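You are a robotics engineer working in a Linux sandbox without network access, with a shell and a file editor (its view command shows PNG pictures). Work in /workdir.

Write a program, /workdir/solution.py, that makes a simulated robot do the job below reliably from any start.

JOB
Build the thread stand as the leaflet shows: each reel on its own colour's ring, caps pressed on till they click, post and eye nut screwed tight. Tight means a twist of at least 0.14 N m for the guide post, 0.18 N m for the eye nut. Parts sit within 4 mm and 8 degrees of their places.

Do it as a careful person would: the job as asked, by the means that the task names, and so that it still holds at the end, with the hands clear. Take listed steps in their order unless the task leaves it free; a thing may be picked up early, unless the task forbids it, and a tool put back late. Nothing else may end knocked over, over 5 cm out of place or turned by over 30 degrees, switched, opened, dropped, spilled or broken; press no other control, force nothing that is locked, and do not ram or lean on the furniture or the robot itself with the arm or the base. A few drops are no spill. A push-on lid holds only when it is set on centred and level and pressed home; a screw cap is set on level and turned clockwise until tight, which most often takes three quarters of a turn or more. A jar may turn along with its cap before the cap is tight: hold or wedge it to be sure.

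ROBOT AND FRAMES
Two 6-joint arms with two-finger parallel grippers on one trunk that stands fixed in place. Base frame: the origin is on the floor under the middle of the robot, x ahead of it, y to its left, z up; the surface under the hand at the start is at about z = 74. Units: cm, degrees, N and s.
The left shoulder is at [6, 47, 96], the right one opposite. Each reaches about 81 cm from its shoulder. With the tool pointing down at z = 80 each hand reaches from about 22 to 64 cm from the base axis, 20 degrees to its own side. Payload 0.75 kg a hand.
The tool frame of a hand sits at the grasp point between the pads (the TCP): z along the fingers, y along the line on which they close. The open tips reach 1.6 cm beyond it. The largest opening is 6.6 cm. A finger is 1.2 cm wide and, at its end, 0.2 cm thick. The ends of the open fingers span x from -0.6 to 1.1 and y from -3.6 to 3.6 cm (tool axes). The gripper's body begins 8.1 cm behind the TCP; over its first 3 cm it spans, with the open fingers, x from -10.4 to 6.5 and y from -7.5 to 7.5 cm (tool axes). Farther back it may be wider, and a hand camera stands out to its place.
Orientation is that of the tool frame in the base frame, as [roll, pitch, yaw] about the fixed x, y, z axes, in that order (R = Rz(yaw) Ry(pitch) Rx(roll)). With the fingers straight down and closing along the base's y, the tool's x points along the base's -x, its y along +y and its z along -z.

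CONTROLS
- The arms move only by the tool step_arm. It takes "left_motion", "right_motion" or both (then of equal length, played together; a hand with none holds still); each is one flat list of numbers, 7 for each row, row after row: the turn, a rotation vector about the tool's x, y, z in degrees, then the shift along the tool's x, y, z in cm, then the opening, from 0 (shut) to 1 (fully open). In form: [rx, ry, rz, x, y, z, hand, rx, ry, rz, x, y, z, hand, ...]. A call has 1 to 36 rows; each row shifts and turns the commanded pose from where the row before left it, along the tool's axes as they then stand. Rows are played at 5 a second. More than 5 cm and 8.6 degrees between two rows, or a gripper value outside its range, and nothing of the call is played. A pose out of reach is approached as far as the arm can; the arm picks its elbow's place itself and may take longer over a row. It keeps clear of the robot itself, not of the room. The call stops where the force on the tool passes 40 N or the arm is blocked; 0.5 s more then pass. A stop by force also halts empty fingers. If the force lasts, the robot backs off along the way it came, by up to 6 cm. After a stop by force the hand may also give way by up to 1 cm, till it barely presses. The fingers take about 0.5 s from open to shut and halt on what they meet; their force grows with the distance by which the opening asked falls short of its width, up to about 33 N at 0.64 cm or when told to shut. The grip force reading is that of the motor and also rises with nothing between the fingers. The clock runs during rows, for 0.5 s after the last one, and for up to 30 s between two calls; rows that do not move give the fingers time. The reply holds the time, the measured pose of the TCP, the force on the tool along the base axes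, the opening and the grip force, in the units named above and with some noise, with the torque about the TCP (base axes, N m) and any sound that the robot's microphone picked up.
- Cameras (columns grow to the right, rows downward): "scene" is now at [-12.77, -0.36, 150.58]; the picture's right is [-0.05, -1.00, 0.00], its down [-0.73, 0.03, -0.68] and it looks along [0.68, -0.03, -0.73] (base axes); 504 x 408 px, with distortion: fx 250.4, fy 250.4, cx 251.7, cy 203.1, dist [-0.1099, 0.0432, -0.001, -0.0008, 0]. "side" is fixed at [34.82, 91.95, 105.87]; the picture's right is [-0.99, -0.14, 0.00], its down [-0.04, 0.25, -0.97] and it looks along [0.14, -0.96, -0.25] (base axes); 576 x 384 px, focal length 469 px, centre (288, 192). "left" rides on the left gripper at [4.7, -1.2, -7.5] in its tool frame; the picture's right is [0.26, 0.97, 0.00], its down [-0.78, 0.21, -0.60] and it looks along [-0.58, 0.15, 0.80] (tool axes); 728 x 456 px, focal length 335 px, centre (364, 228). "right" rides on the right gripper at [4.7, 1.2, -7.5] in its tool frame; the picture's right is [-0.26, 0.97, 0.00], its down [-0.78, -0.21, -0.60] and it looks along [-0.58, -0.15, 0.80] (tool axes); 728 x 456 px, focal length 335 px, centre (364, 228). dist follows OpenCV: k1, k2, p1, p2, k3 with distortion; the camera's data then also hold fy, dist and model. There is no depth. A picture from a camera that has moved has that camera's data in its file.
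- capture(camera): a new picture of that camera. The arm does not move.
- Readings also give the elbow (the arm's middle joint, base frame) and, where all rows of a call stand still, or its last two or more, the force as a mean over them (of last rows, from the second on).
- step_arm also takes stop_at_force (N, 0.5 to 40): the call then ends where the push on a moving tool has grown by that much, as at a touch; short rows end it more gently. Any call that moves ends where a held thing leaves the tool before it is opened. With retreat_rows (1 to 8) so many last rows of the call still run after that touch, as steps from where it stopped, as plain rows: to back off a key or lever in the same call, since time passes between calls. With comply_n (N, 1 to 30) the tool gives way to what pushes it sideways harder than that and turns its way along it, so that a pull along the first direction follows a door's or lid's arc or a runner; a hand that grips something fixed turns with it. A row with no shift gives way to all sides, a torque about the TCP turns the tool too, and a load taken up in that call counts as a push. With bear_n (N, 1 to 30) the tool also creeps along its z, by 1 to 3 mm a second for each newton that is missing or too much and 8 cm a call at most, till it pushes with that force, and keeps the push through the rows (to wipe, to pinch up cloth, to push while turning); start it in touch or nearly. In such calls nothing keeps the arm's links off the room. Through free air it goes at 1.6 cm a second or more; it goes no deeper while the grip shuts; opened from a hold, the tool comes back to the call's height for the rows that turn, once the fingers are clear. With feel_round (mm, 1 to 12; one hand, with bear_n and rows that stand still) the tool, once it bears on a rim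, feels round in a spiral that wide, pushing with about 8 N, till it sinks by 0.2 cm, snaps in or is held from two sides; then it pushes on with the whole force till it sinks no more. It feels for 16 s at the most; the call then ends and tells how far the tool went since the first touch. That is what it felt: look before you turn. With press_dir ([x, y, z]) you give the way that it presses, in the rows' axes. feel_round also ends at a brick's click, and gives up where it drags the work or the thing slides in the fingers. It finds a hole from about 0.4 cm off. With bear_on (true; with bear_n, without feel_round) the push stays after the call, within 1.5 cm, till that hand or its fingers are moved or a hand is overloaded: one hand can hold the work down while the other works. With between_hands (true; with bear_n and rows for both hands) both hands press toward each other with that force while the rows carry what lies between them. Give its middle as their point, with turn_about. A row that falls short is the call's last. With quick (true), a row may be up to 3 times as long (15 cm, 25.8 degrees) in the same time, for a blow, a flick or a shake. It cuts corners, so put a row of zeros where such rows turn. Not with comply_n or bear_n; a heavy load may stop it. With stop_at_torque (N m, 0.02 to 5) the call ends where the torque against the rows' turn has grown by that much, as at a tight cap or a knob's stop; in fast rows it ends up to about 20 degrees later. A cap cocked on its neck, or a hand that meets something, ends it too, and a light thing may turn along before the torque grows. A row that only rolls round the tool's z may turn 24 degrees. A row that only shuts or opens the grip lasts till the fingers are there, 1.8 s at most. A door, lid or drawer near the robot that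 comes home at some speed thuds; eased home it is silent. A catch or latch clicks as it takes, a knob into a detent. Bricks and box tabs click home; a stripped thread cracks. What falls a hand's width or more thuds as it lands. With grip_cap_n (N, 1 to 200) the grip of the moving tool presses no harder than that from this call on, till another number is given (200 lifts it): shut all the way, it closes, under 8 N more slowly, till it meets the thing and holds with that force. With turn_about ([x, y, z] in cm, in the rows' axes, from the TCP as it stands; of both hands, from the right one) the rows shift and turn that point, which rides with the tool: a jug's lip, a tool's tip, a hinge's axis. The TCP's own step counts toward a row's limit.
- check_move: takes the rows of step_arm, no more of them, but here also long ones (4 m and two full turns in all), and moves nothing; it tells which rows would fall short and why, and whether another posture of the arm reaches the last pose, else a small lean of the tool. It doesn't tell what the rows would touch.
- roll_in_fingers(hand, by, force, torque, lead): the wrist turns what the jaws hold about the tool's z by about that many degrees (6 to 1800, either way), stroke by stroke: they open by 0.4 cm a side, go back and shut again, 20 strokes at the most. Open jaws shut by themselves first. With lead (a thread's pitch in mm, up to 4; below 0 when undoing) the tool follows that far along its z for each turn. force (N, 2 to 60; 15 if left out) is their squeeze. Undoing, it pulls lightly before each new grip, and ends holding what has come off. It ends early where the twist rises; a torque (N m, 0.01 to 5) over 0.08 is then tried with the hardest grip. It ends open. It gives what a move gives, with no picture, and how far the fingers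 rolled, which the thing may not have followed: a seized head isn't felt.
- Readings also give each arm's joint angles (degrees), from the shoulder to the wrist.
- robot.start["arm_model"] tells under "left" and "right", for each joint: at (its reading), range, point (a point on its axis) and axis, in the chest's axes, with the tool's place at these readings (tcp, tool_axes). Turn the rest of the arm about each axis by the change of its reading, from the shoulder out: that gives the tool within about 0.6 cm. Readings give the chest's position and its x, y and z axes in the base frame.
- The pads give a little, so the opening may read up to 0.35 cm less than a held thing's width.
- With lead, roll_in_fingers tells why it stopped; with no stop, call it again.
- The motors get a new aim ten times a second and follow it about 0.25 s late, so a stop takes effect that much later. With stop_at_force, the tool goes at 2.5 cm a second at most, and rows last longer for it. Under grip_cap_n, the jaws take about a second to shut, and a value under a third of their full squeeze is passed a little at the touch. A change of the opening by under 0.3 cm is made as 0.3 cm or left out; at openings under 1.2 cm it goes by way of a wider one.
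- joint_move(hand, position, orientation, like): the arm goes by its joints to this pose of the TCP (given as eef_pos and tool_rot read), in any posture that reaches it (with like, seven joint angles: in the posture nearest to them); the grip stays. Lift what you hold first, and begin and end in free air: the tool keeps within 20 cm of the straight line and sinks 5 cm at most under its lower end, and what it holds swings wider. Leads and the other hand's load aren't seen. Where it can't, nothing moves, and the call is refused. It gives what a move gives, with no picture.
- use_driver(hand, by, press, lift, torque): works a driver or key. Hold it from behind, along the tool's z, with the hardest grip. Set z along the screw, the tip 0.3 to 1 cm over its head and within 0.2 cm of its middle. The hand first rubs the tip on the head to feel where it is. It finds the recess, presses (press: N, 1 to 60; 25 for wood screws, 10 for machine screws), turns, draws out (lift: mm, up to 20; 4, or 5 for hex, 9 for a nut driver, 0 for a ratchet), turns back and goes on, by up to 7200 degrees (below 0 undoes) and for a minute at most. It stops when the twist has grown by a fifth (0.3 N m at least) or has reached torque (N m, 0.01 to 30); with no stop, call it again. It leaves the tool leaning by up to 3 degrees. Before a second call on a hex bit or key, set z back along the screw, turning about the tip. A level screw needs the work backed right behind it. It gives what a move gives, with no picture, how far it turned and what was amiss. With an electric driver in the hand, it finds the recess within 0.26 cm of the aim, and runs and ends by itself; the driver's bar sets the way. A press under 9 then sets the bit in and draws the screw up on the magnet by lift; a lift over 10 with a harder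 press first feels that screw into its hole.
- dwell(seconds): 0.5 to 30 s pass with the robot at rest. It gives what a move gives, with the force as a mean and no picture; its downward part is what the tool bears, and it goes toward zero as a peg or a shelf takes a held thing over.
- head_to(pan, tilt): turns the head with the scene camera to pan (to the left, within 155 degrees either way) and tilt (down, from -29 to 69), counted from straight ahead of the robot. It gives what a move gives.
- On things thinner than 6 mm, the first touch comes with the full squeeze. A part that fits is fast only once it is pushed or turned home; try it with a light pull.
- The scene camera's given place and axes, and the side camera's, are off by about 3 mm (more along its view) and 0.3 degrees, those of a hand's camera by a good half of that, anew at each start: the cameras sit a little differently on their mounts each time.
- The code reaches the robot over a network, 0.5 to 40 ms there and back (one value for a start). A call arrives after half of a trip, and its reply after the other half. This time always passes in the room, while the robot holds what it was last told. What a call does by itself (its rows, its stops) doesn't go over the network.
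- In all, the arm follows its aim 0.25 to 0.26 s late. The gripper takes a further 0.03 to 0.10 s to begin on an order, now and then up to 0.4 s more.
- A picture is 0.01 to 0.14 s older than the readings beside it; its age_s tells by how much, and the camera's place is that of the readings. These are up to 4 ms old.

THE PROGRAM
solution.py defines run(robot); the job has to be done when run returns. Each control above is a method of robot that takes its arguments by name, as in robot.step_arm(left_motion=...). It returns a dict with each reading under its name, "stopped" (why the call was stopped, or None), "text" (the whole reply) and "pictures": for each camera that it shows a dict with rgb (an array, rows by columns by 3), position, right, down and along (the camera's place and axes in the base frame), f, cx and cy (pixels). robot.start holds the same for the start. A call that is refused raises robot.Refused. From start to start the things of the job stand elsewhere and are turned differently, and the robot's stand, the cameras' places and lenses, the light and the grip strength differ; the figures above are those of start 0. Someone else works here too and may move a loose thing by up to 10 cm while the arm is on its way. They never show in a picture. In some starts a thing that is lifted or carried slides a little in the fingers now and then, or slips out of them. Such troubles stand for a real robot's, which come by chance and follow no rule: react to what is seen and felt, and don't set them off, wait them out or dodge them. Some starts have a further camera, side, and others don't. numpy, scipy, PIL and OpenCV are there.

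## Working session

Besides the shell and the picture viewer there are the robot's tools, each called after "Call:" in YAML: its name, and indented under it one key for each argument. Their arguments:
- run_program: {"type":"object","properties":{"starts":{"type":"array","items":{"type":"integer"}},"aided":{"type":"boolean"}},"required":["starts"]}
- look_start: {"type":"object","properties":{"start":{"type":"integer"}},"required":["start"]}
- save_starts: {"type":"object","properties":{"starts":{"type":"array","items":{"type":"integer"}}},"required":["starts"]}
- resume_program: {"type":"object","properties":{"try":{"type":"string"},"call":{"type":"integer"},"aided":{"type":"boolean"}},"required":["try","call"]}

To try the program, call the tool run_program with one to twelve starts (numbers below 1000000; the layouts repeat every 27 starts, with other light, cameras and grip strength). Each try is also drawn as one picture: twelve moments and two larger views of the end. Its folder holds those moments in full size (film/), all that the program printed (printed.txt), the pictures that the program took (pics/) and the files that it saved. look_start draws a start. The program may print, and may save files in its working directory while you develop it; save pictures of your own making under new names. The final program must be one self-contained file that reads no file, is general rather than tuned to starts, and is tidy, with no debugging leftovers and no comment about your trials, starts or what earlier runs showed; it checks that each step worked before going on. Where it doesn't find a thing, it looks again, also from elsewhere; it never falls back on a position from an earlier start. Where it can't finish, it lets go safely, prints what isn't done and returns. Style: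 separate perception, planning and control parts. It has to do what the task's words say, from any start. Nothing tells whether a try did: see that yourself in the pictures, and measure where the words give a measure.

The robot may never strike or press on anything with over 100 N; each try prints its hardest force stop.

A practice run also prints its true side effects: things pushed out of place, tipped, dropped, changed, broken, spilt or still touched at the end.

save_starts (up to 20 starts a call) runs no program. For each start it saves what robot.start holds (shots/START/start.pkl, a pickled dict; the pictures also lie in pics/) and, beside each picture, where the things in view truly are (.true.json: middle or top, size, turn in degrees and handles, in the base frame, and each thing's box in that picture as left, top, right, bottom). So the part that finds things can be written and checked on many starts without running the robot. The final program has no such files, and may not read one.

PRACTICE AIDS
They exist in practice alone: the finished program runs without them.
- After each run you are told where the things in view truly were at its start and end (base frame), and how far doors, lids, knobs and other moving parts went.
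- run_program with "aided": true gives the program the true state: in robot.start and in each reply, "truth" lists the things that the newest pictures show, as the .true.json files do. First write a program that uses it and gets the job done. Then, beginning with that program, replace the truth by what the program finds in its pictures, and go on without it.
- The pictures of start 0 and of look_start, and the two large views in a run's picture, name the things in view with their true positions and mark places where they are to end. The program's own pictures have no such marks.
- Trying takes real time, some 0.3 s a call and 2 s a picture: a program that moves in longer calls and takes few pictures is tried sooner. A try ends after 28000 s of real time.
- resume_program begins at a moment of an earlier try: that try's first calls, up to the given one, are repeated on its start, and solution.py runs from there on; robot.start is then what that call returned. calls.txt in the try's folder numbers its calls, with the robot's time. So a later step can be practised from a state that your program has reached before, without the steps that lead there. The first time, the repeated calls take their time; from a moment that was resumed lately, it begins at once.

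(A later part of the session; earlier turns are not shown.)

```bash
cd /workdir; cat src/m_hand.py src/q_work.py
```

```text
# =============================================================================
# Control
# =============================================================================

class Hand:
    """Moves one arm so that the real tool, not the read one, gets where it is sent."""

    FRICTION = np.radians([0.2, 0.6, 0.55, 0.3, 0.15, 0.4])   # how far a moving joint trails its aim
    RUN_UP = np.radians([0.2, 0.5, 0.5, 0.3, -0.5, 0.3])       # a move that is sure to free each joint
    STIFFNESS = np.array([43, 265, 227, 10.4, 37, 10.4])       # N m per radian

    def __init__(self, robot, side):
        self.robot, self.side = robot, side
        self.chain = Chain(robot.start, side)
        self.sag = np.zeros(6)          # aim minus reading, friction apart
        self.held = None                # the part between the fingers, in the tool frame
        self.clicked = False            # whether a push fit has been heard to go home
        self.take(robot.start, rebase=True)
        self.opening = self.width

    @property
    def width(self):
        return self.reply[self.side + "_grip_width"]

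    @property
    def force(self):
        return np.array(self.reply.get(self.side + "_mean force", self.reply[self.side + "_ft_force"]))

    @property
    def aim(self):
        """What the motors are told."""
        return self.chain.ideal_joints(*self.command)

    def pose(self):
        return self.chain.pose(self.q)

    def place(self, point):
        """Where a point of the tool is."""
        p, R = self.pose()
        return p + R @ point

    def has_part(self):
        """Are the fingers as far apart as the part that they should hold is wide?"""
        return self.held is not None and abs(self.width - 2 * self.held.shape.radius + 0.1) < 0.35

    def solids(self):
        """The whole arm, roughly."""
        elbow, wrist, _, _ = self.chain.ideal_links(self.q + self.chain.error[:6])
        hand = [block.placed(*self.pose()) for block in Gripper.fingers(self.width) + Gripper.BODY]
        return [link(self.chain.shoulder, elbow, 7), link(elbow, wrist, 5), *hand]

    def take(self, reply, rebase=False):
        """Take in a reply's readings; after a stop the aim starts anew from them."""
        self.reply = reply
        self.clicked |= any(line.startswith("heard") and "snap" in line for line in reply["text"].splitlines())
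        self.q = self.chain.ideal_joints(*tool_reading(reply, self.side))
        if rebase or reply["stopped"] or "out of reach" in reply["text"]:
            self.goal = self.q.copy()   # where the joints should be
            self.command = self.chain.ideal_pose(self.q)
            self.way = np.zeros(6)      # the way each joint moved last
            return False
        return True

    def look(self):
        picture = self.robot.capture(camera=self.side)["pictures"][self.side]
        R = picture_axes(picture) @ self.chain.eye_rot.T
        self.q = self.chain.ideal_joints(picture["position"] - R @ self.chain.eye_at, R)
        return HandView(picture, self.chain, self.q, self.width)

    def play(self, aims, rest=0, **options):
        """One row for each aim, more where a row would be too long.  Rows count in hundredths."""
        opening = min(1.0, max(0.0, self.opening / Gripper.WIDEST))
        rows, after, pace = [], [], 3 if options.get("quick") else 1
        p, R = self.command
        for goal, axes in zip(*self.chain.ideal_pose(np.reshape(aims, (-1, 6)))):
            length = max(np.linalg.norm(goal - p) / 4.8, np.degrees(np.linalg.norm(log_rot(R.T @ axes))) / 8.4)
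            for left in range(int(length / pace) + 1, 0, -1):
                turn, shift = np.round([np.degrees(log_rot(R.T @ axes)) / left, R.T @ (goal - p) / left], 2)
                p, R = p + R @ shift, R @ exp_rot(np.radians(turn))
                rows.append([*turn, *shift, opening])
                after.append((p, R))
        rows += [[0, 0, 0, 0, 0, 0, opening]] * rest
        after += [(p, R)] * rest
        for batch in np.array_split(np.arange(len(rows)), math.ceil(len(rows) / 36)):
            motion = [float(v) for k in batch for v in rows[k]]
            try:
                reply = self.robot.step_arm(**{self.side + "_motion": motion}, **options)
            except self.robot.Refused as refusal:
                raise Trouble(f"the {self.side} hand's move was refused: {refusal}") from refusal
            self.command = after[batch[-1]]
            if not self.take(reply):
                raise Trouble(f"the {self.side} hand stopped: {reply['stopped'] or 'out of reach'}")

    def follow(self, path, rest=1, free=True, **options):
        """Go through these joint vectors, leading each joint by its friction."""
        aims, moved = [], np.zeros(6)
        for q in path:
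            step = q - self.goal
            moved = np.where(step * moved >= 0, moved + step, step)
            self.way = np.clip(self.way + step / np.radians(0.05), -1, 1)
            self.goal = q.copy()
            aims.append(q + self.sag + self.FRICTION * self.way)
        self.play(aims, rest, **options)
        if free:
            sure = np.abs(moved) > np.radians(1.0)
            self.sag = self.sag + np.clip(self.goal - self.q, -0.01, 0.01) * np.where(sure, 0.5, 0.0)

    def travel(self, room, q, margin):
        """Go to these joints over whatever is in the way.  False if no free way is found."""
        for gap in (margin, 0.7 * margin, 0.4 * margin):
            legs = route(self.chain, room, self.goal, q, max(self.opening, self.width), self.held, gap)
            if legs:
                break
        else:
            return False
        legs = [leg for leg in legs if np.abs(leg[-1] - leg[0]).max() > 1e-3]
        if legs:
            self.follow(np.vstack(legs), free=False)
            for _ in range(2):
                miss = np.clip(self.goal - self.q, -0.04, 0.04)
                self.sag = self.sag + 0.8 * miss
                if np.linalg.norm(self.pose()[0] - self.chain.pose(self.goal)[0]) < 0.6:
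                    break
                self.way = np.where(np.abs(miss) > 0.005, np.sign(miss), self.way)
                self.follow([self.goal], free=False)
        return True

    def line(self, p, R=None, step=2.5, **options):
        """Straight line of the TCP, `step` cm a row."""
        p0, R0 = self.chain.pose(self.goal)
        turn = log_rot(R0.T @ (R0 if R is None else R))
        n = int(max(np.linalg.norm(p - p0) / step, np.degrees(np.linalg.norm(turn)) / 7)) + 1
        t = np.arange(1, n + 1)[:, None] / n
        self.follow(self.joints_for(p0 + (p - p0) * t, R0 @ exp_rot(turn * t)), **options)

    def turn(self, point, at, angle, sink=0.0):
        """Turn clockwise about the upright through `at`, keeping a point of the tool there."""
        poses = turning(self.chain.pose(self.goal)[1], point, at, angle, sink, 15)
        self.follow(self.joints_for(*poses), free=False, quick=bool(abs(angle) > 0.2))

    def joints_for(self, p, R):
        q = self.chain.solve(p, R)
        if np.min(self.chain.slack(q)) < min(0.0, self.chain.slack(self.goal)) - 0.12:
            raise Trouble(f"the {self.side} hand doesn't reach there")
        return q

    def trim(self, p, R, point, tolerance=0.05, height=0.2, slide=UP, tries=9):
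        """Bring a point of the tool to where it is at the pose p, R, or up to `height` above
        or below that along `slide`.  Joints stick when they are sent only a little way, so
        each try backs off upward and comes anew.  True if it got there."""
        self.goal, sag = self.joints_for(p, R), self.sag
        for k in range(tries + 1):
            miss = p + R @ point - self.place(point)
            if np.linalg.norm(miss - slide * miss[2] / slide[2]) < tolerance * (1 + k / 6) and abs(miss[2]) < height:
                return True
            if k < tries:
                self.way = np.sign(self.RUN_UP)
                near, far = self.FRICTION * self.way, -self.FRICTION * self.way - self.RUN_UP
                self.play(self.goal + self.sag + np.vstack([far, np.linspace(far, near, 3)]), 1)
                self.sag = np.clip(self.sag + 0.6 * (self.goal - self.q), sag - 0.015, sag + 0.015)
        self.sag = sag
        return False

    def dip(self, point):
        """How a point of the tool moves, per cm that it sinks, when the shoulder alone is lowered."""
        way = self.chain.jacobian(self.q, self.place(point))[:3, 1]
        return way / -way[2]

    def peck(self, point, z):
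        """Lower a point of the tool to that height, or onto what is in the way, with a few
        newtons.  One joint alone does it, so that friction can't bend the way."""
        self.goal, self.way = self.q.copy(), np.eye(6)[1]
        at = self.place(point)
        self.goal[1] += (z - at[2]) / self.chain.jacobian(self.q, at)[2, 1]
        aims = np.linspace(self.q, self.goal, 4)[1:] + self.sag + self.FRICTION * self.way
        self.play(aims, 1)

    def load(self, point, force):
        """The lead that the joints need to push with that force at a point of the tool."""
        return self.chain.jacobian(self.q, self.place(point))[:3].T @ force / 100 / self.STIFFNESS

    def bear(self, point, z, force, done, step):
        """Take a point of the tool straight down toward that height, pushing harder
        where it sticks, until it stays with that force or `done` says so."""
        R = self.chain.pose(self.goal)[1]
        line, drift, push, stays = self.place(point)[:2], np.zeros(2), 0.0, 0
        for _ in range(int((self.place(point)[2] - z) / step) + 14):
            before = self.place(point)
            sink = np.clip(before[2] - z, 0.1, step)
            self.goal = self.joints_for(np.r_[line + drift, before[2] - sink] - R @ point, R)
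            self.way = np.clip((self.goal - self.q) / np.radians(0.1), -1, 1)
            self.play([self.goal + self.sag + self.FRICTION * self.way + self.load(point, -push * UP)], 1)
            after = self.place(point)
            drift = np.clip(drift + 0.5 * (line - after[:2]), -0.3, 0.3)
            stuck = before[2] - after[2] < 0.4 * step
            stays = stays + 1 if stuck and push >= force else 0
            if done() or after[2] < z - 0.45 or stays > (after[2] > z + 0.2):
                break
            push = min(force, push + 4.0 * stuck)

    def draw(self, point, R, goal, tolerance):
        """Pull a gripped thing along until a point of the tool is at the goal."""
        start = self.place(point)
        lead = np.zeros(3)
        for _ in range(int(np.linalg.norm(goal - start)) + 14):
            at = self.place(point)
            if np.linalg.norm((goal - at)[:2]) < tolerance:
                return
            along = unit(goal - start)
            ahead = start + along * min((at - start) @ along + 1.2, np.linalg.norm(goal - start))
            self.goal = self.chain.solve(ahead + lead - R @ point, R)
            self.play(np.linspace(self.aim, self.goal + self.sag, 3)[1:])
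            lead = lead + 0.6 * (ahead - self.place(point)) * [1, 1, 0]
            if np.linalg.norm(lead) > 7:
                break
        raise Trouble("the thing that is being drawn is stuck")

    def relax(self):
        """Stop pushing, and stay."""
        self.goal, self.way = self.q.copy(), np.zeros(6)
        self.play([self.goal + self.sag], 1)

    def grip(self, opening, force=200):
        self.opening = opening
        self.play([], 4 if force > 30 else 7, grip_cap_n=force)
        return self.width

    def twist(self, count=1):
        """The torque with which the hand turns clockwise, the wrist's friction included, as
        the mean of so many readings."""
        moments = [self.reply[self.side + "_moment"]]
        while len(moments) < count:
            self.play([], 1)
            moments.append(self.reply[self.side + "_moment"])
        return -np.mean(moments, 0) @ self.chain.ideal_pose(self.q)[1][:, 2]


class Mover(Scout):
    """Takes things and sets them down."""

    def laden(self):
        """The hand that holds a part, if any."""
        return next((hand for hand in self.hands if hand.held), None)

    def reach_for(self, hand, part, hold, q, room):
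        """Bring the open fingers round a part, following it by sight."""
        hand.opening = opening_for(part.shape)
        p, R = hand.chain.pose(q)
        back = standoff(hand.chain, room, self.room(), q, hand.opening, 4.5)
        self.move(hand, hand.chain.solve(p + back, R))
        planned, views = copy.copy(part), []
        for away in (1.8, 0):
            views.append(hand.look())
            fit = follow_up(part, views, self.bench)
            if not fit.clear:
                self.bench.loose.remove(part)
                self.bench.lost.append(part)
                raise Trouble(f"the {part.shape.name} wasn't where it had been")
            part.at, part.rot = fit.thing.at, fit.thing.rot
            if np.linalg.norm(part.at - planned.at) > 1.2 or angle_between(part.axis, planned.axis) > 0.25:
                raise Trouble(f"the {part.shape.name} lies otherwise than planned for")
            p, R = tool_for(hold, part, R)
            hand.line(p + away * unit(back), R, 1.2)
        hand.trim(p, R, Gripper.PAD, 0.1, 0.12, tries=5)

    def take(self, hand, part, hold, q, room):
        self.reach_for(hand, part, hold, q, room)
        p, R = hand.pose()
        held = part.placed(-R.T @ p, R.T)
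        hand.held = Part(part.shape, held.at * [1, 0, 1], held.axis * [1, 0, 1], part.kind)
        self.bench.loose.remove(part)
        hand.clicked = False
        hand.grip(0)
        self.check_grip(hand)
        hand.line(p + 3.5 * UP, R, 1.0)
        self.check_held(hand, hand.look(), 0.15)

    def check_grip(self, hand):
        if not hand.has_part():
            raise Trouble(f"the {hand.held.shape.name} isn't between the fingers as it should be")

    def check_held(self, hand, view, doubt=0.05):
        self.check_grip(hand)
        hand.held = held_in(view, hand.held, doubt)

    def let_go(self, hand):
        """Open the fingers and draw them back.  Gives the part, which counts as lost till it is seen."""
        hand.relax()
        part = hand.held.placed(*hand.pose())
        self.bench.lost.append(part)
        hand.held = None
        hand.grip(opening_for(part.shape))
        self.draw_back(hand, part)
        return part

    def draw_back(self, hand, part):
        p, R = hand.pose()
        back = standoff(hand.chain, self.room(part), Room(self.bench.solids() + [part]), hand.q, hand.opening, 4.5)
        if hand.chain.slack(hand.chain.solve(p + back, R)) > -0.05:
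            hand.line(p + back, R, 1.2)
        else:
            hand.follow(rising(hand.chain, hand.q, 4.5, 1.2))

    def set_down(self, hand, rest, q):
        p, R = hand.chain.pose(q)
        self.move(hand, hand.chain.solve(p + 2.5 * UP, R))
        self.check_held(hand, hand.look())
        p, R = tool_for(hand.held, rest, R)
        hand.line(p + 0.4 * UP, R, 1.0)
        hand.trim(p + 0.4 * UP, R, hand.held.at, 0.3, 0.2, tries=5)
        hand.peck(hand.held.at, rest.at[2] - 0.45)
        part = self.let_go(hand)
        fit = follow_up(part, [hand.look()], self.bench)
        if fit.clear:
            self.bench.lost.remove(part)
            self.bench.add(fit.thing)
        else:
            self.trace()

    def fetch(self, parts, seat, avoid):
        """Take the handiest of the parts.  Gives the hand and the plan for the part."""
        plans = []
        for part in parts:
            relay = Relay(self.chains, self.bench, part, seat, avoid)
            plans.append((*relay.first(part, direct=len(parts) > 1), part, relay))
        cost, arm, hold, q, part, relay = min(plans, key=lambda plan: plan[0])
        if cost > 2.5 and len(parts) > 1:
            cost, arm, hold, q, part, relay = min(((*r.first(p), p, r) for *_, p, r in plans), key=lambda plan: plan[0])
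        if not np.isfinite(cost):
            self.study(part.at)
            raise Trouble(f"no hand can get at the {part.shape.name}")
        self.take(self.hands[arm], part, hold, q, relay.room)
        if seat:
            seat.holds.append((arm, hold.axis))
        return self.hands[arm], relay

    def carry(self, parts, seat=None, avoid=None):
        """Bring the held part, or else one of these, a stage on.  Gives the hand and the
        joints for the seat once the part is held so that it can go there."""
        hand = self.laden()
        if hand:
            relay = Relay(self.chains, self.bench, hand.held, seat if seat and seat.kind == hand.held.kind else None, avoid)
        else:
            hand, relay = self.fetch(parts, seat, avoid)
        q, rest = relay.then(hand.chain, hand.held)
        if rest is None:
            return hand, q
        self.set_down(hand, rest, q)
        return None

    def haul(self, stops):
        """Draw the base over the mat by its stud."""
        bench = self.bench
        rooms, plans = [self.room(bench.base, *bench.mounted())] * len(stops) + [self.room(bench.base)] * 2, []
        heading, lean = grid(np.radians(np.arange(0, 360, 15)), np.radians(np.arange(-36, 37, 6)))
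        R = tool_rot(heading, lean)
        for hand in self.hands:
            cost = np.abs(lean) + 0.02 * np.linalg.norm(stops[-1] - hand.chain.shoulder)
            for room, at in zip(rooms, (*stops, bench.base.at + 6 * UP, bench.base.at)):
                q = hand.chain.solve(at + 0.45 * UP - R @ Gripper.PAD, R)
                cost = cost + np.where(hand.chain.slack(q) > 0.1, 0.05 * np.abs(q[:, 3]), np.inf)
                cost = cost + np.where(room.clearance(hand.chain, q, 2.4, 1.0) > 0.5, 0, np.inf)
            plans.append((cost.min(), hand, R[cost.argmin()]))
        cost, hand, R = min(plans, key=lambda plan: plan[0])
        if not np.isfinite(cost):
            raise Trouble("no hand can draw the base nearer")

        def over_stud(height):
            return bench.base.at + height * UP - R @ Gripper.PAD

        hand.opening = 2.4
        self.move(hand, hand.chain.solve(over_stud(6), R))
        self.refit_base([hand.look()])
        hand.line(over_stud(0.45), R, 1.2)
        hand.trim(over_stud(0.45), R, Gripper.PAD, 0.1, 0.12, tries=5)
        try:
            if abs(hand.grip(0) - 2 * STUD.radius) > 0.3:
                raise Trouble("the fingers missed the base's stud")
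            for stop in stops:
                hand.draw(Gripper.PAD, R, stop + 0.45 * UP, 0.6 if stop is stops[-1] else 1.5)
        finally:
            hand.relax()
            bench.move_base(Base([*hand.place(Gripper.PAD)[:2], Bench.BASE_TOP], bench.base.rot))
            hand.grip(2.4)
            hand.line(hand.pose()[0] + 5 * UP, step=1.5)
            self.relocate_base()

    def bring_base_near(self):
        """The hands can stand upright, as screwing needs, only over the near part of the mat."""
        bench = self.bench
        if is_handy(bench.base.at, self.chains, 2.0 if bench.mounted() else 1.2):
            return True
        stops = haul_plan(bench, self.chains)
        parts, avoid = in_the_way(bench, self.chains, stops)
        if parts or self.laden():
            self.carry(parts[:1], avoid=avoid)
        else:
            self.haul(stops)
        return False
```

```bash
cd /workdir; cat src/i_grasp.py src/h_plan.py
```

```text
# For each shape: the stretch of its length that gives the pads a hold, and where to aim them.
BANDS = {SPINDLE: ((1.6, 6.6), (3.3, 4.3, 5.4)), REEL: ((0.8, 5.0), (1.6, 2.9, 4.2)),
         CAP: ((0.06, 1.05), np.linspace(0.05, 1.05, 7)), DISC: ((0.12, 0.75), (0.45, 0.6, 0.75, 0.9)),
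         NUT: ((0.08, 1.18), (0.55, 0.75, 0.95, 1.15)), POST: ((10.7, 13.4), (11.5, 12.3))}
SPINS = rot_z(np.radians(np.arange(0, 360, 10)))
ELBOW_ROOM = 1.5    # how much wider than a part the fingers open round it


def opening_for(shape):
    return 2 * shape.radius + ELBOW_ROOM


class Holds:
    """Ways to hold a shape, each as the part's middle and axes in the tool frame.  The
    part's axis always lies midway between the fingers, at some pitch to them."""

    def __init__(self, parts):
        self.parts = parts
        self.at, self.rot = np.array([p.at for p in parts]), np.array([p.rot for p in parts])
        self.pitch = np.arccos(np.clip(-self.rot[:, 2, 2], -1, 1))
        shape = parts[0].shape
        band, step = np.linspace(*BANDS[shape][0], 40, retstep=True)
        points = self.at[:, None] + (band - shape.length / 2)[:, None] * self.rot[:, None, :, 2]
        cover = np.clip(Gripper.on_pad(points), 0, 0.45).sum(1) * step
        self.cost = 1.5 * np.square(np.maximum(1 - cover / 0.33, 0))

    @classmethod
    @functools.cache
    def all(cls, shape):
        parts = []
        for pitch, height, deep in zip(*grid(np.radians(np.arange(-180, 180, 6)), BANDS[shape][1], (0.4, 0.75))):
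            axis = np.array([-math.sin(pitch), 0, -math.cos(pitch)])
            part = Part(shape, Gripper.PAD - deep * UP - (height - shape.length / 2) * axis, axis)
            if (deep < 0.5 or abs(axis[0]) > 0.5) and min(b.gap(part.dots(1.0)).min() for b in Gripper.BODY) > 1:
                parts.append(part)
        return cls([part for part, cost in zip(parts, cls(parts).cost) if cost < 0.9])


def stances(chain, room, part, holds, rise=4.0, spins=len(SPINS)):
    """For each hold, the cost of the best way to have the hand on the part where it is
    and to rise from there, and the joints for it.  Only so many `spins` of the hand
    about the part's axis are checked against the room."""
    R = part.rot @ SPINS @ inverse(holds.rot)[:, None]
    p = part.at - np.einsum("nsij,nj->nsi", R, holds.at)
    cost, q = np.full(R.shape[:2], np.inf), np.zeros((*R.shape[:2], 6))
    good = (R[..., 2, 2] < -0.5) & (np.abs(R[..., 2, 1]) < 0.58)
    q[good] = chain.solve(p[good], R[good])
    slack = np.minimum(chain.slack(q[good]), chain.slack(chain.solve(p[good] + rise * UP, R[good])))
    cost[good] = (np.where(slack > 0.04, np.maximum(0.6 - 3 * slack, 0), np.inf) + 3 * R[good][:, 2, 1] ** 2
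                  + 0.5 * (1 + R[good][:, 2, 2]) + 0.05 * np.square(q[good][:, [3, 5]]).sum(1)
                  + np.square(np.maximum(chain.stretch(q[good]) - 57, 0) / 3))
    good = np.isfinite(cost) & (cost <= np.sort(cost, 1)[:, spins - 1:spins])
    cost[~good] = np.inf
    if good.any():
        tight, wide = (room.clearance(chain, q[good], opening_for(part.shape), margin) for margin in (0.2, 0.8))
        cost[good] += np.where(tight > 0.05, 1.2 * np.square(np.maximum(1 - tight / 0.4, 0)) + 0.6 * (wide < 0), np.inf)
    best = cost.argmin(1)
    return cost[np.arange(len(best)), best], q[np.arange(len(best)), best]


def seat_stances(chain, room, seat, holds):
    """As `stances`, for a seat; also gives which way up the part goes, as 1 or -1."""
    options = []
    for sign in (1, -1)[:1 + (seat.shape is REEL)]:
        part = seat.filled()
        part.rot = frame_about(sign * UP)
        cost, q = stances(chain, room, part, holds, seat.depth + 2.5)
        pitch = holds.pitch if sign > 0 else np.pi - holds.pitch
        if seat.shape in (POST, NUT):
            cost = cost + np.where(pitch < 0.06, 0, 0.8) + (6 if seat.shape is POST else 20) * pitch ** 2
        else:
            cost = cost + (0.3 if seat.shape is REEL else 1.5) * pitch ** 2
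        if seat.shape is SPINDLE:
            cost = cost + 0.15 * np.linalg.norm(holds.at - SPINDLE.length / 2 * holds.rot[..., 2] - Gripper.PAD, axis=1)
        options.append((cost, q, np.full(len(cost), sign)))
    best = np.argmin([cost for cost, _, _ in options], 0)
    return [np.array(values)[best, np.arange(len(best))] for values in zip(*options)]


def rest_spots(bench, room, chains, avoid=None):
    """Free places on the mat: two that suit each arm and two that both can share."""
    x, y = grid(np.arange(-11.5, 12), np.arange(-31.5, 32))
    spots = bench.mat.at + np.c_[x, y, 0 * x] @ bench.mat.rot.T
    spots = spots[room.above(spots, 4.4) > -0.3]
    if avoid:
        spots = spots[avoid(spots) < -4.4]
    apart = np.array([np.linalg.norm((spots - chain.shoulder)[:, :2], axis=1) for chain in chains])
    cramped = 4.0 * (room.above(spots, 7) < -0.3) + 4.0 * (room.above(spots, 11) < -5)
    chosen = []
    for cost in (apart.max(0), *(np.abs(far - 47) for far in apart)):
        for _ in range(2):
            free = np.all([np.linalg.norm(spots - spot, axis=1) > 6 for spot in chosen] + [np.isfinite(cost)], 0)
            if free.any():
                chosen.append(spots[free][(cost + cramped)[free].argmin()])
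    return chosen


class Relay:
    """Plans how a part gets to its goal: at once, or by being set down and taken anew,
    by the same hand or the other.  With no seat, the goal is any free place to rest."""

    def __init__(self, chains, bench, part, seat=None, avoid=None):
        self.chains, self.seat, self.holds = chains, seat, Holds.all(part.shape)
        self.room = Room(bench.solids(part))
        self.spots = rest_spots(bench, self.room, chains, avoid)
        self.rests, self.onward = [], np.zeros(0)
        self.cost = np.tile(self.holds.cost, (len(chains), 1))
        for arm, axis in seat.holds if seat else ():
            self.cost[arm] += 0.5 * (self.holds.rot[..., 2] @ axis > 0.998)
        self.ahead = np.array([seat_stances(chain, self.room, seat, self.holds)[0] if seat
                               else np.full(len(self.holds.cost), np.inf) for chain in chains])

    def add_rests(self):
        """Work out, for each way to set the part down, what it costs from there on."""
        shape = self.holds.parts[0].shape
        standing = {REEL: [UP, -UP], CAP: [UP, -UP], NUT: [UP], DISC: [UP]}.get(shape, [])
        lying = [] if shape is DISC else list(level(np.radians(np.arange(0, 360, 30))))
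        for spot, axis in itertools.product(self.spots, standing + lying):
            self.rests.append(Part(shape, spot, axis))
            self.rests[-1].at[2] = self.rests[-1].resting(Bench.FELT)
        costs = np.array([[stances(chain, self.room, rest, self.holds, spins=2)[0] for chain in self.chains]
                          for rest in self.rests])
        rolling = np.array([0.6 * (abs(rest.axis[2]) < 0.5) for rest in self.rests])
        direct = self.ahead
        for _ in range(3):
            taking = (costs + self.cost + self.ahead).min((1, 2)) + 1 if self.seat else 0
            self.onward = rolling + taking
            self.ahead = np.minimum(direct, (costs + self.onward[:, None, None]).min(0))

    def first(self, part, direct=False):
        """How to take the part: the cost of all that follows, which arm, the hold and the joints."""
        cost, q = map(np.array, zip(*[stances(chain, self.room, part, self.holds) for chain in self.chains]))
        if (cost + self.cost + self.ahead).min() > 2.5 and self.spots and not self.rests and not direct:
            self.add_rests()
        total = cost + self.cost + self.ahead
        arm, hold = np.unravel_index(total.argmin(), total.shape)
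        return total[arm, hold], arm, self.holds.parts[hold], q[arm, hold]

    def then(self, chain, held):
        """Where the held part goes next: the joints, and the rest or, for the seat, None."""
        holds = Holds([held])
        options = [(np.inf, None, None)]
        if self.seat:
            cost, q, _ = seat_stances(chain, self.room, self.seat, holds)
            options.append((cost[0], q[0], None))
        if min(option[0] for option in options) > 3 and self.spots and not self.rests:
            self.add_rests()
        for rest, onward in zip(self.rests, self.onward):
            if np.isfinite(onward):
                cost, q = stances(chain, self.room, rest, holds)
                options.append((cost[0] + onward, q[0], rest))
        cost, q, rest = min(options, key=lambda option: option[0])
        return (q, rest) if np.isfinite(cost) else self.anyhow(chain, held)

    def anyhow(self, chain, held):
        """The joints and the place for setting the part down as nearly at rest as its hold allows."""
        heading, lean, spot = grid(np.radians(np.arange(0, 360, 30)), np.radians(np.arange(-42, 55, 6)), range(len(self.spots)))
        R = tool_rot(heading, lean)
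        lowest = (held.dots(0.6) @ inverse(R))[..., 2].min(1)
        p = np.array(self.spots)[spot] - R @ held.at * [1, 1, 0] - lowest[:, None] * UP
        q = chain.solve(p, R)
        good = np.minimum(chain.slack(q), chain.slack(chain.solve(p + 4 * UP, R))) > 0.04
        good[good] = self.room.clearance(chain, q[good], opening_for(held.shape), 0.8) > 0
        if not good.any():
            raise Trouble(f"the {held.shape.name} can't be set down as it is held")
        askew = np.abs(np.arccos((R @ held.axis)[:, 2:]) - np.radians(STEADY[held.shape])).min(1)
        best = np.where(good, askew + 0.03 * np.abs(q[:, 3]), np.inf).argmin()
        return q[best], held.placed(p[best], R[best])


def sweep_of(base, stops):
    """A function that tells how far inside the base's track through these stops points lie."""
    legs = [np.linspace(a, b, 12) for a, b in zip([base.at, *stops], stops)]
    bases = [Base(at, base.rot) for at in np.vstack(legs)]
    return lambda points: np.max([b.inside(points) for b in bases], 0)


def is_handy(at, chains, slack=0.0):
    """With the base there, can the right hand stand upright over it and the left one reach its holes?"""
    left, right = (np.linalg.norm((at - chain.shoulder)[:2]) for chain in chains)
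    return right < 54.6 + slack and left < 66 + slack


def haul_plan(bench, chains):
    """Stops that take the base to a handy place, with few loose parts in the way."""
    base, best = bench.base, (np.inf, None)
    left, right = (chain.shoulder for chain in chains)
    fixed = np.vstack([s.dots(1.0) for s in bench.mat.solids()[1:] + [p for p in bench.loose if p.shape is POST]])
    others = [part.dots(1.0) for part in bench.loose if part.shape not in (POST, SPINDLE)]
    for x, y in zip(*grid(np.arange(33.0, 47), np.arange(-14.0, 3))):
        end = np.array([x, y, base.at[2]])
        reach = np.linalg.norm((end - right)[:2])
        if not is_handy(end, chains) or bench.mat.inside(end) < 6.3:
            continue
        for stops in ([end], [np.array([x, base.at[1], base.at[2]]), end]):
            sweep = sweep_of(base, stops)
            cost = (0.25 * np.linalg.norm((end - left)[:2]) + 0.3 * max(0, reach - 53) + 0.2 * len(stops)
                    + 0.2 * max(0, 8 - bench.mat.inside(end))
                    + 3 * max(0, sweep(fixed).max() - min(-2.5, base.inside(fixed).max() - 0.01))
                    + sum(sweep(dots).max() > -1.5 for dots in others))
            best = min(best, (cost, stops), key=lambda entry: entry[0])
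    if best[1] is None:
        raise Trouble("the mat has no place for the base within the hands' reach")
    return best[1]


def in_the_way(bench, chains, stops):
    """The loose parts that the base would push on its way through these stops, or hem in
    at the last one once its reels are on; and a function that tells where they may not go."""
    sweep, end = sweep_of(bench.base, stops), Base(stops[-1], bench.base.rot)
    stand = end.solids() + [Part(REEL, end.hole(colour) + 4.3 * UP) for colour in Base.COLOURS]

    def is_hemmed_in(part):
        room, holds = Room(bench.solids(part, bench.base, *bench.mounted()) + stand), Holds.all(part.shape)
        return min((stances(chain, room, part, holds)[0] + holds.cost).min() for chain in chains) > 1.6

    parts = [part for part in bench.loose if part.shape not in (POST, SPINDLE)
             and (sweep(part.dots(1.0)).max() > -1.5 or end.inside(part.at) > -6 and is_hemmed_in(part))]
    return parts, lambda points: np.maximum(sweep(points), end.inside(points) + 2.5)


def tool_for(held, part, R):
    """The tool pose, turned as little as can be from R, that has the held part where `part` is."""
    R = turn_onto(R @ held.axis, part.axis) @ R
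    return part.at - R @ held.at, R


def standoff(chain, room, whole_room, q, opening, least, held=None):
    """The shift back from q to where the hand has its goal in view and a free straight way
    to it, or as nearly so as can be had."""
    p, R = chain.pose(q)
    up = unit(UP - R[2, 1] * R[:, 1])

    def fault(back):
        path = chain.solve(p + np.linspace(0.1, 1, 7)[:, None] * back, R)
        return (10 * max(0, 0.01 - chain.slack(path).min()) + max(0, -room.clearance(chain, path, opening, 0.2).min())
                + 0.3 * max(0, 0.5 - whole_room.clearance(chain, path[-1:], opening, 0.8, held)[0]))

    shares, distances = grid((0.75, 0.4, 0, 1), least + np.arange(0, 5, 1.5))
    return min(distances[:, None] * unit(up - shares[:, None] * (up + R[:, 2])), key=fault)


# =============================================================================
# Planning
# =============================================================================

class Room:
    """The height of what stands on the table, for telling where a hand is free."""

    CELL = 0.2
    CORNER = np.array([0.0, -80.0])
    SIZE = (500, 800)

    def __init__(self, solids):
        self.height = np.full(self.SIZE, Bench.TABLE, np.float32)
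        self.widened = {}
        for solid in solids:
            if isinstance(solid, Part):
                dots = solid.dots(0.12)
                np.maximum.at(self.height, self.cells(dots), dots[:, 2])
                continue
            rows, columns = self.cells(solid.corners)
            span = np.s_[rows.min():rows.max() + 1, columns.min():columns.max() + 1]
            xy = self.CORNER + (np.moveaxis(np.mgrid[span], 0, -1) + 0.5) * self.CELL
            roofs = solid.planes[solid.planes[:, 2] > 0.01]
            top = (-(xy @ roofs[:, :2].T + roofs[:, 3]) / roofs[:, 2]).min(-1)
            under = solid.gap(np.dstack([xy, top])) < 0.01
            self.height[span] = np.maximum(self.height[span], top * under)

    def cells(self, points):
        cell = ((points[..., :2] - self.CORNER) / self.CELL).astype(np.int32)
        return np.clip(cell[..., 0], 0, self.SIZE[0] - 1), np.clip(cell[..., 1], 0, self.SIZE[1] - 1)

    def above(self, points, margin):
        """How high the points are above all that is within `margin` sideways."""
        size = 2 * round(margin / self.CELL) + 1
        if size not in self.widened:
            self.widened[size] = cv2.dilate(self.height, cv2.getStructuringElement(cv2.MORPH_ELLIPSE, (size, size)))
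        return points[..., 2] - self.widened[size][self.cells(points)]

    def clearance(self, chain, q, opening, margin, held=None):
        """How far the hand could sink from each of these joint vectors."""
        p, R = chain.pose(q)
        blades, rest = Gripper.dots(round(opening, 1))
        if held is not None:
            blades = np.vstack([blades, held.dots(0.6)])
        elbow, wrist, _, _ = chain.ideal_links(q + chain.error[:6])
        forearm = wrist[:, None] + np.linspace(0, 0.7, 8)[:, None] * (elbow - wrist)[:, None]
        return np.min([self.above(p[:, None] + blades @ inverse(R), margin).min(1),
                       self.above(p[:, None] + rest @ inverse(R), margin + 0.8).min(1) - 0.4,
                       self.above(forearm, 5).min(1) - 5], 0)


def rising(chain, q, height, step=2.0):
    """Joint vectors that take the tool straight up from q, as far as it gets; at the
    end of its reach it leans to get higher."""
    p, R = chain.pose(q)
    rises = np.linspace(0, height, int(height / step) + 2)
    leans = np.radians(sorted(np.arange(-30, 40, 1.5), key=abs))
    turns = exp_rot(leans[:, None] * unit(np.cross(p - chain.shoulder, UP))) @ R
    paths = chain.solve(p + rises[:, None, None] * UP, turns)
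    good = chain.slack(paths) > min(0.02, chain.slack(q) - 0.001)
    return paths[np.arange(len(rises)), good.argmax(1)][np.logical_and.accumulate(good.any(1))]


def turning(R, point, at, angle, sink=0.0, step=7.6):
    """Tool poses, `step` degrees apart, that turn from R clockwise about the upright through
    `at`, with a point of the tool staying on it and sinking by `sink`."""
    share = np.linspace(0, 1, int(abs(angle) / np.radians(step)) + 2)[1:]
    R = rot_z(-angle * share) @ R
    return at - sink * share[:, None] * UP - R @ point, R


def between(chain, q0, q1):
    """Joint vectors from q0 to q1, closer together at both ends."""
    p, R = chain.ideal_pose(np.linspace(q0, q1, 9))
    steps = np.maximum(np.linalg.norm(np.diff(p, axis=0), axis=1) / 3.6,
                       np.linalg.norm(log_rot(inverse(R[:-1]) @ R[1:]), axis=1) / np.radians(7))
    t = np.linspace(0, 1, int(max(8 * steps.max(), np.abs(q1 - q0).max() / np.radians(8))) + 4)
    return q0 + (t - 0.08 * np.sin(2 * np.pi * t))[:, None] * (q1 - q0)


def route(chain, room, q0, q1, opening, held, margin):
    """The lowest way up from q0, across, and down to q1, as three legs; None if there is none."""
    def free(path):
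        fine = np.vstack([path, (path[1:] + path[:-1]) / 2])
        return room.clearance(chain, fine, opening, margin, held).min() > margin

    rises = (0, 1.5, 3, 5, 7, 10, 13, 17, 22)
    ups = [[leg for leg in (rising(chain, q, h) for h in rises) if free(leg[-1:])] for q in (q0, q1)]
    for up, down in sorted(itertools.product(*ups), key=lambda legs: sum(chain.pose(leg[-1])[0][2] for leg in legs)):
        across = between(chain, up[-1], down[-1])
        if free(across):
            return up, across, down[::-1]
    return None


SIGHT = np.array([-0.34, 0.0, 0.94])    # the way from a hand's camera through the gap between its fingers


def viewpoints(chain, room, point, distances, margin, leans=(-30, -15, 0, 15, 30, 42)):
    """Joint vectors from which the hand's camera has the point in plain sight."""
    heading, lean, distance = grid(np.radians(np.arange(0, 360, 15)), np.radians(leans), distances)
    R = tool_rot(heading, lean)
    sight = unit(SIGHT - [0, chain.eye_at[1] / 9, 0])
    eye = point - distance[:, None] * (R @ sight)
    p = eye - R @ chain.eye_at
    q = chain.solve(p, R)
    good = chain.slack(q) > 0.05
    good[good] = room.clearance(chain, q[good], Gripper.WIDEST, margin) > margin
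    return q[good]


def effort(q0, q1):
    return np.abs((q1 - q0) * [2.5, 2, 1.5, 1, 1, 0.8]).max(-1) + 0.2 * np.abs(q1 - q0).sum(-1)


def unlike(choices, first, count):
    """So many of the joint vectors as differ most, in an order that is quick to go through."""
    chosen = [first]
    for _ in range(count):
        apart = np.linalg.norm((choices[:, None] - np.array(chosen)) * [2, 2, 2, 1, 1.5, 0.8], axis=-1).min(1)
        chosen.append(choices[apart.argmax()])
    tour = [chosen.pop(0)]
    while chosen:
        tour.append(chosen.pop(int(effort(tour[-1], np.array(chosen)).argmin())))
    return tour[1:]
```

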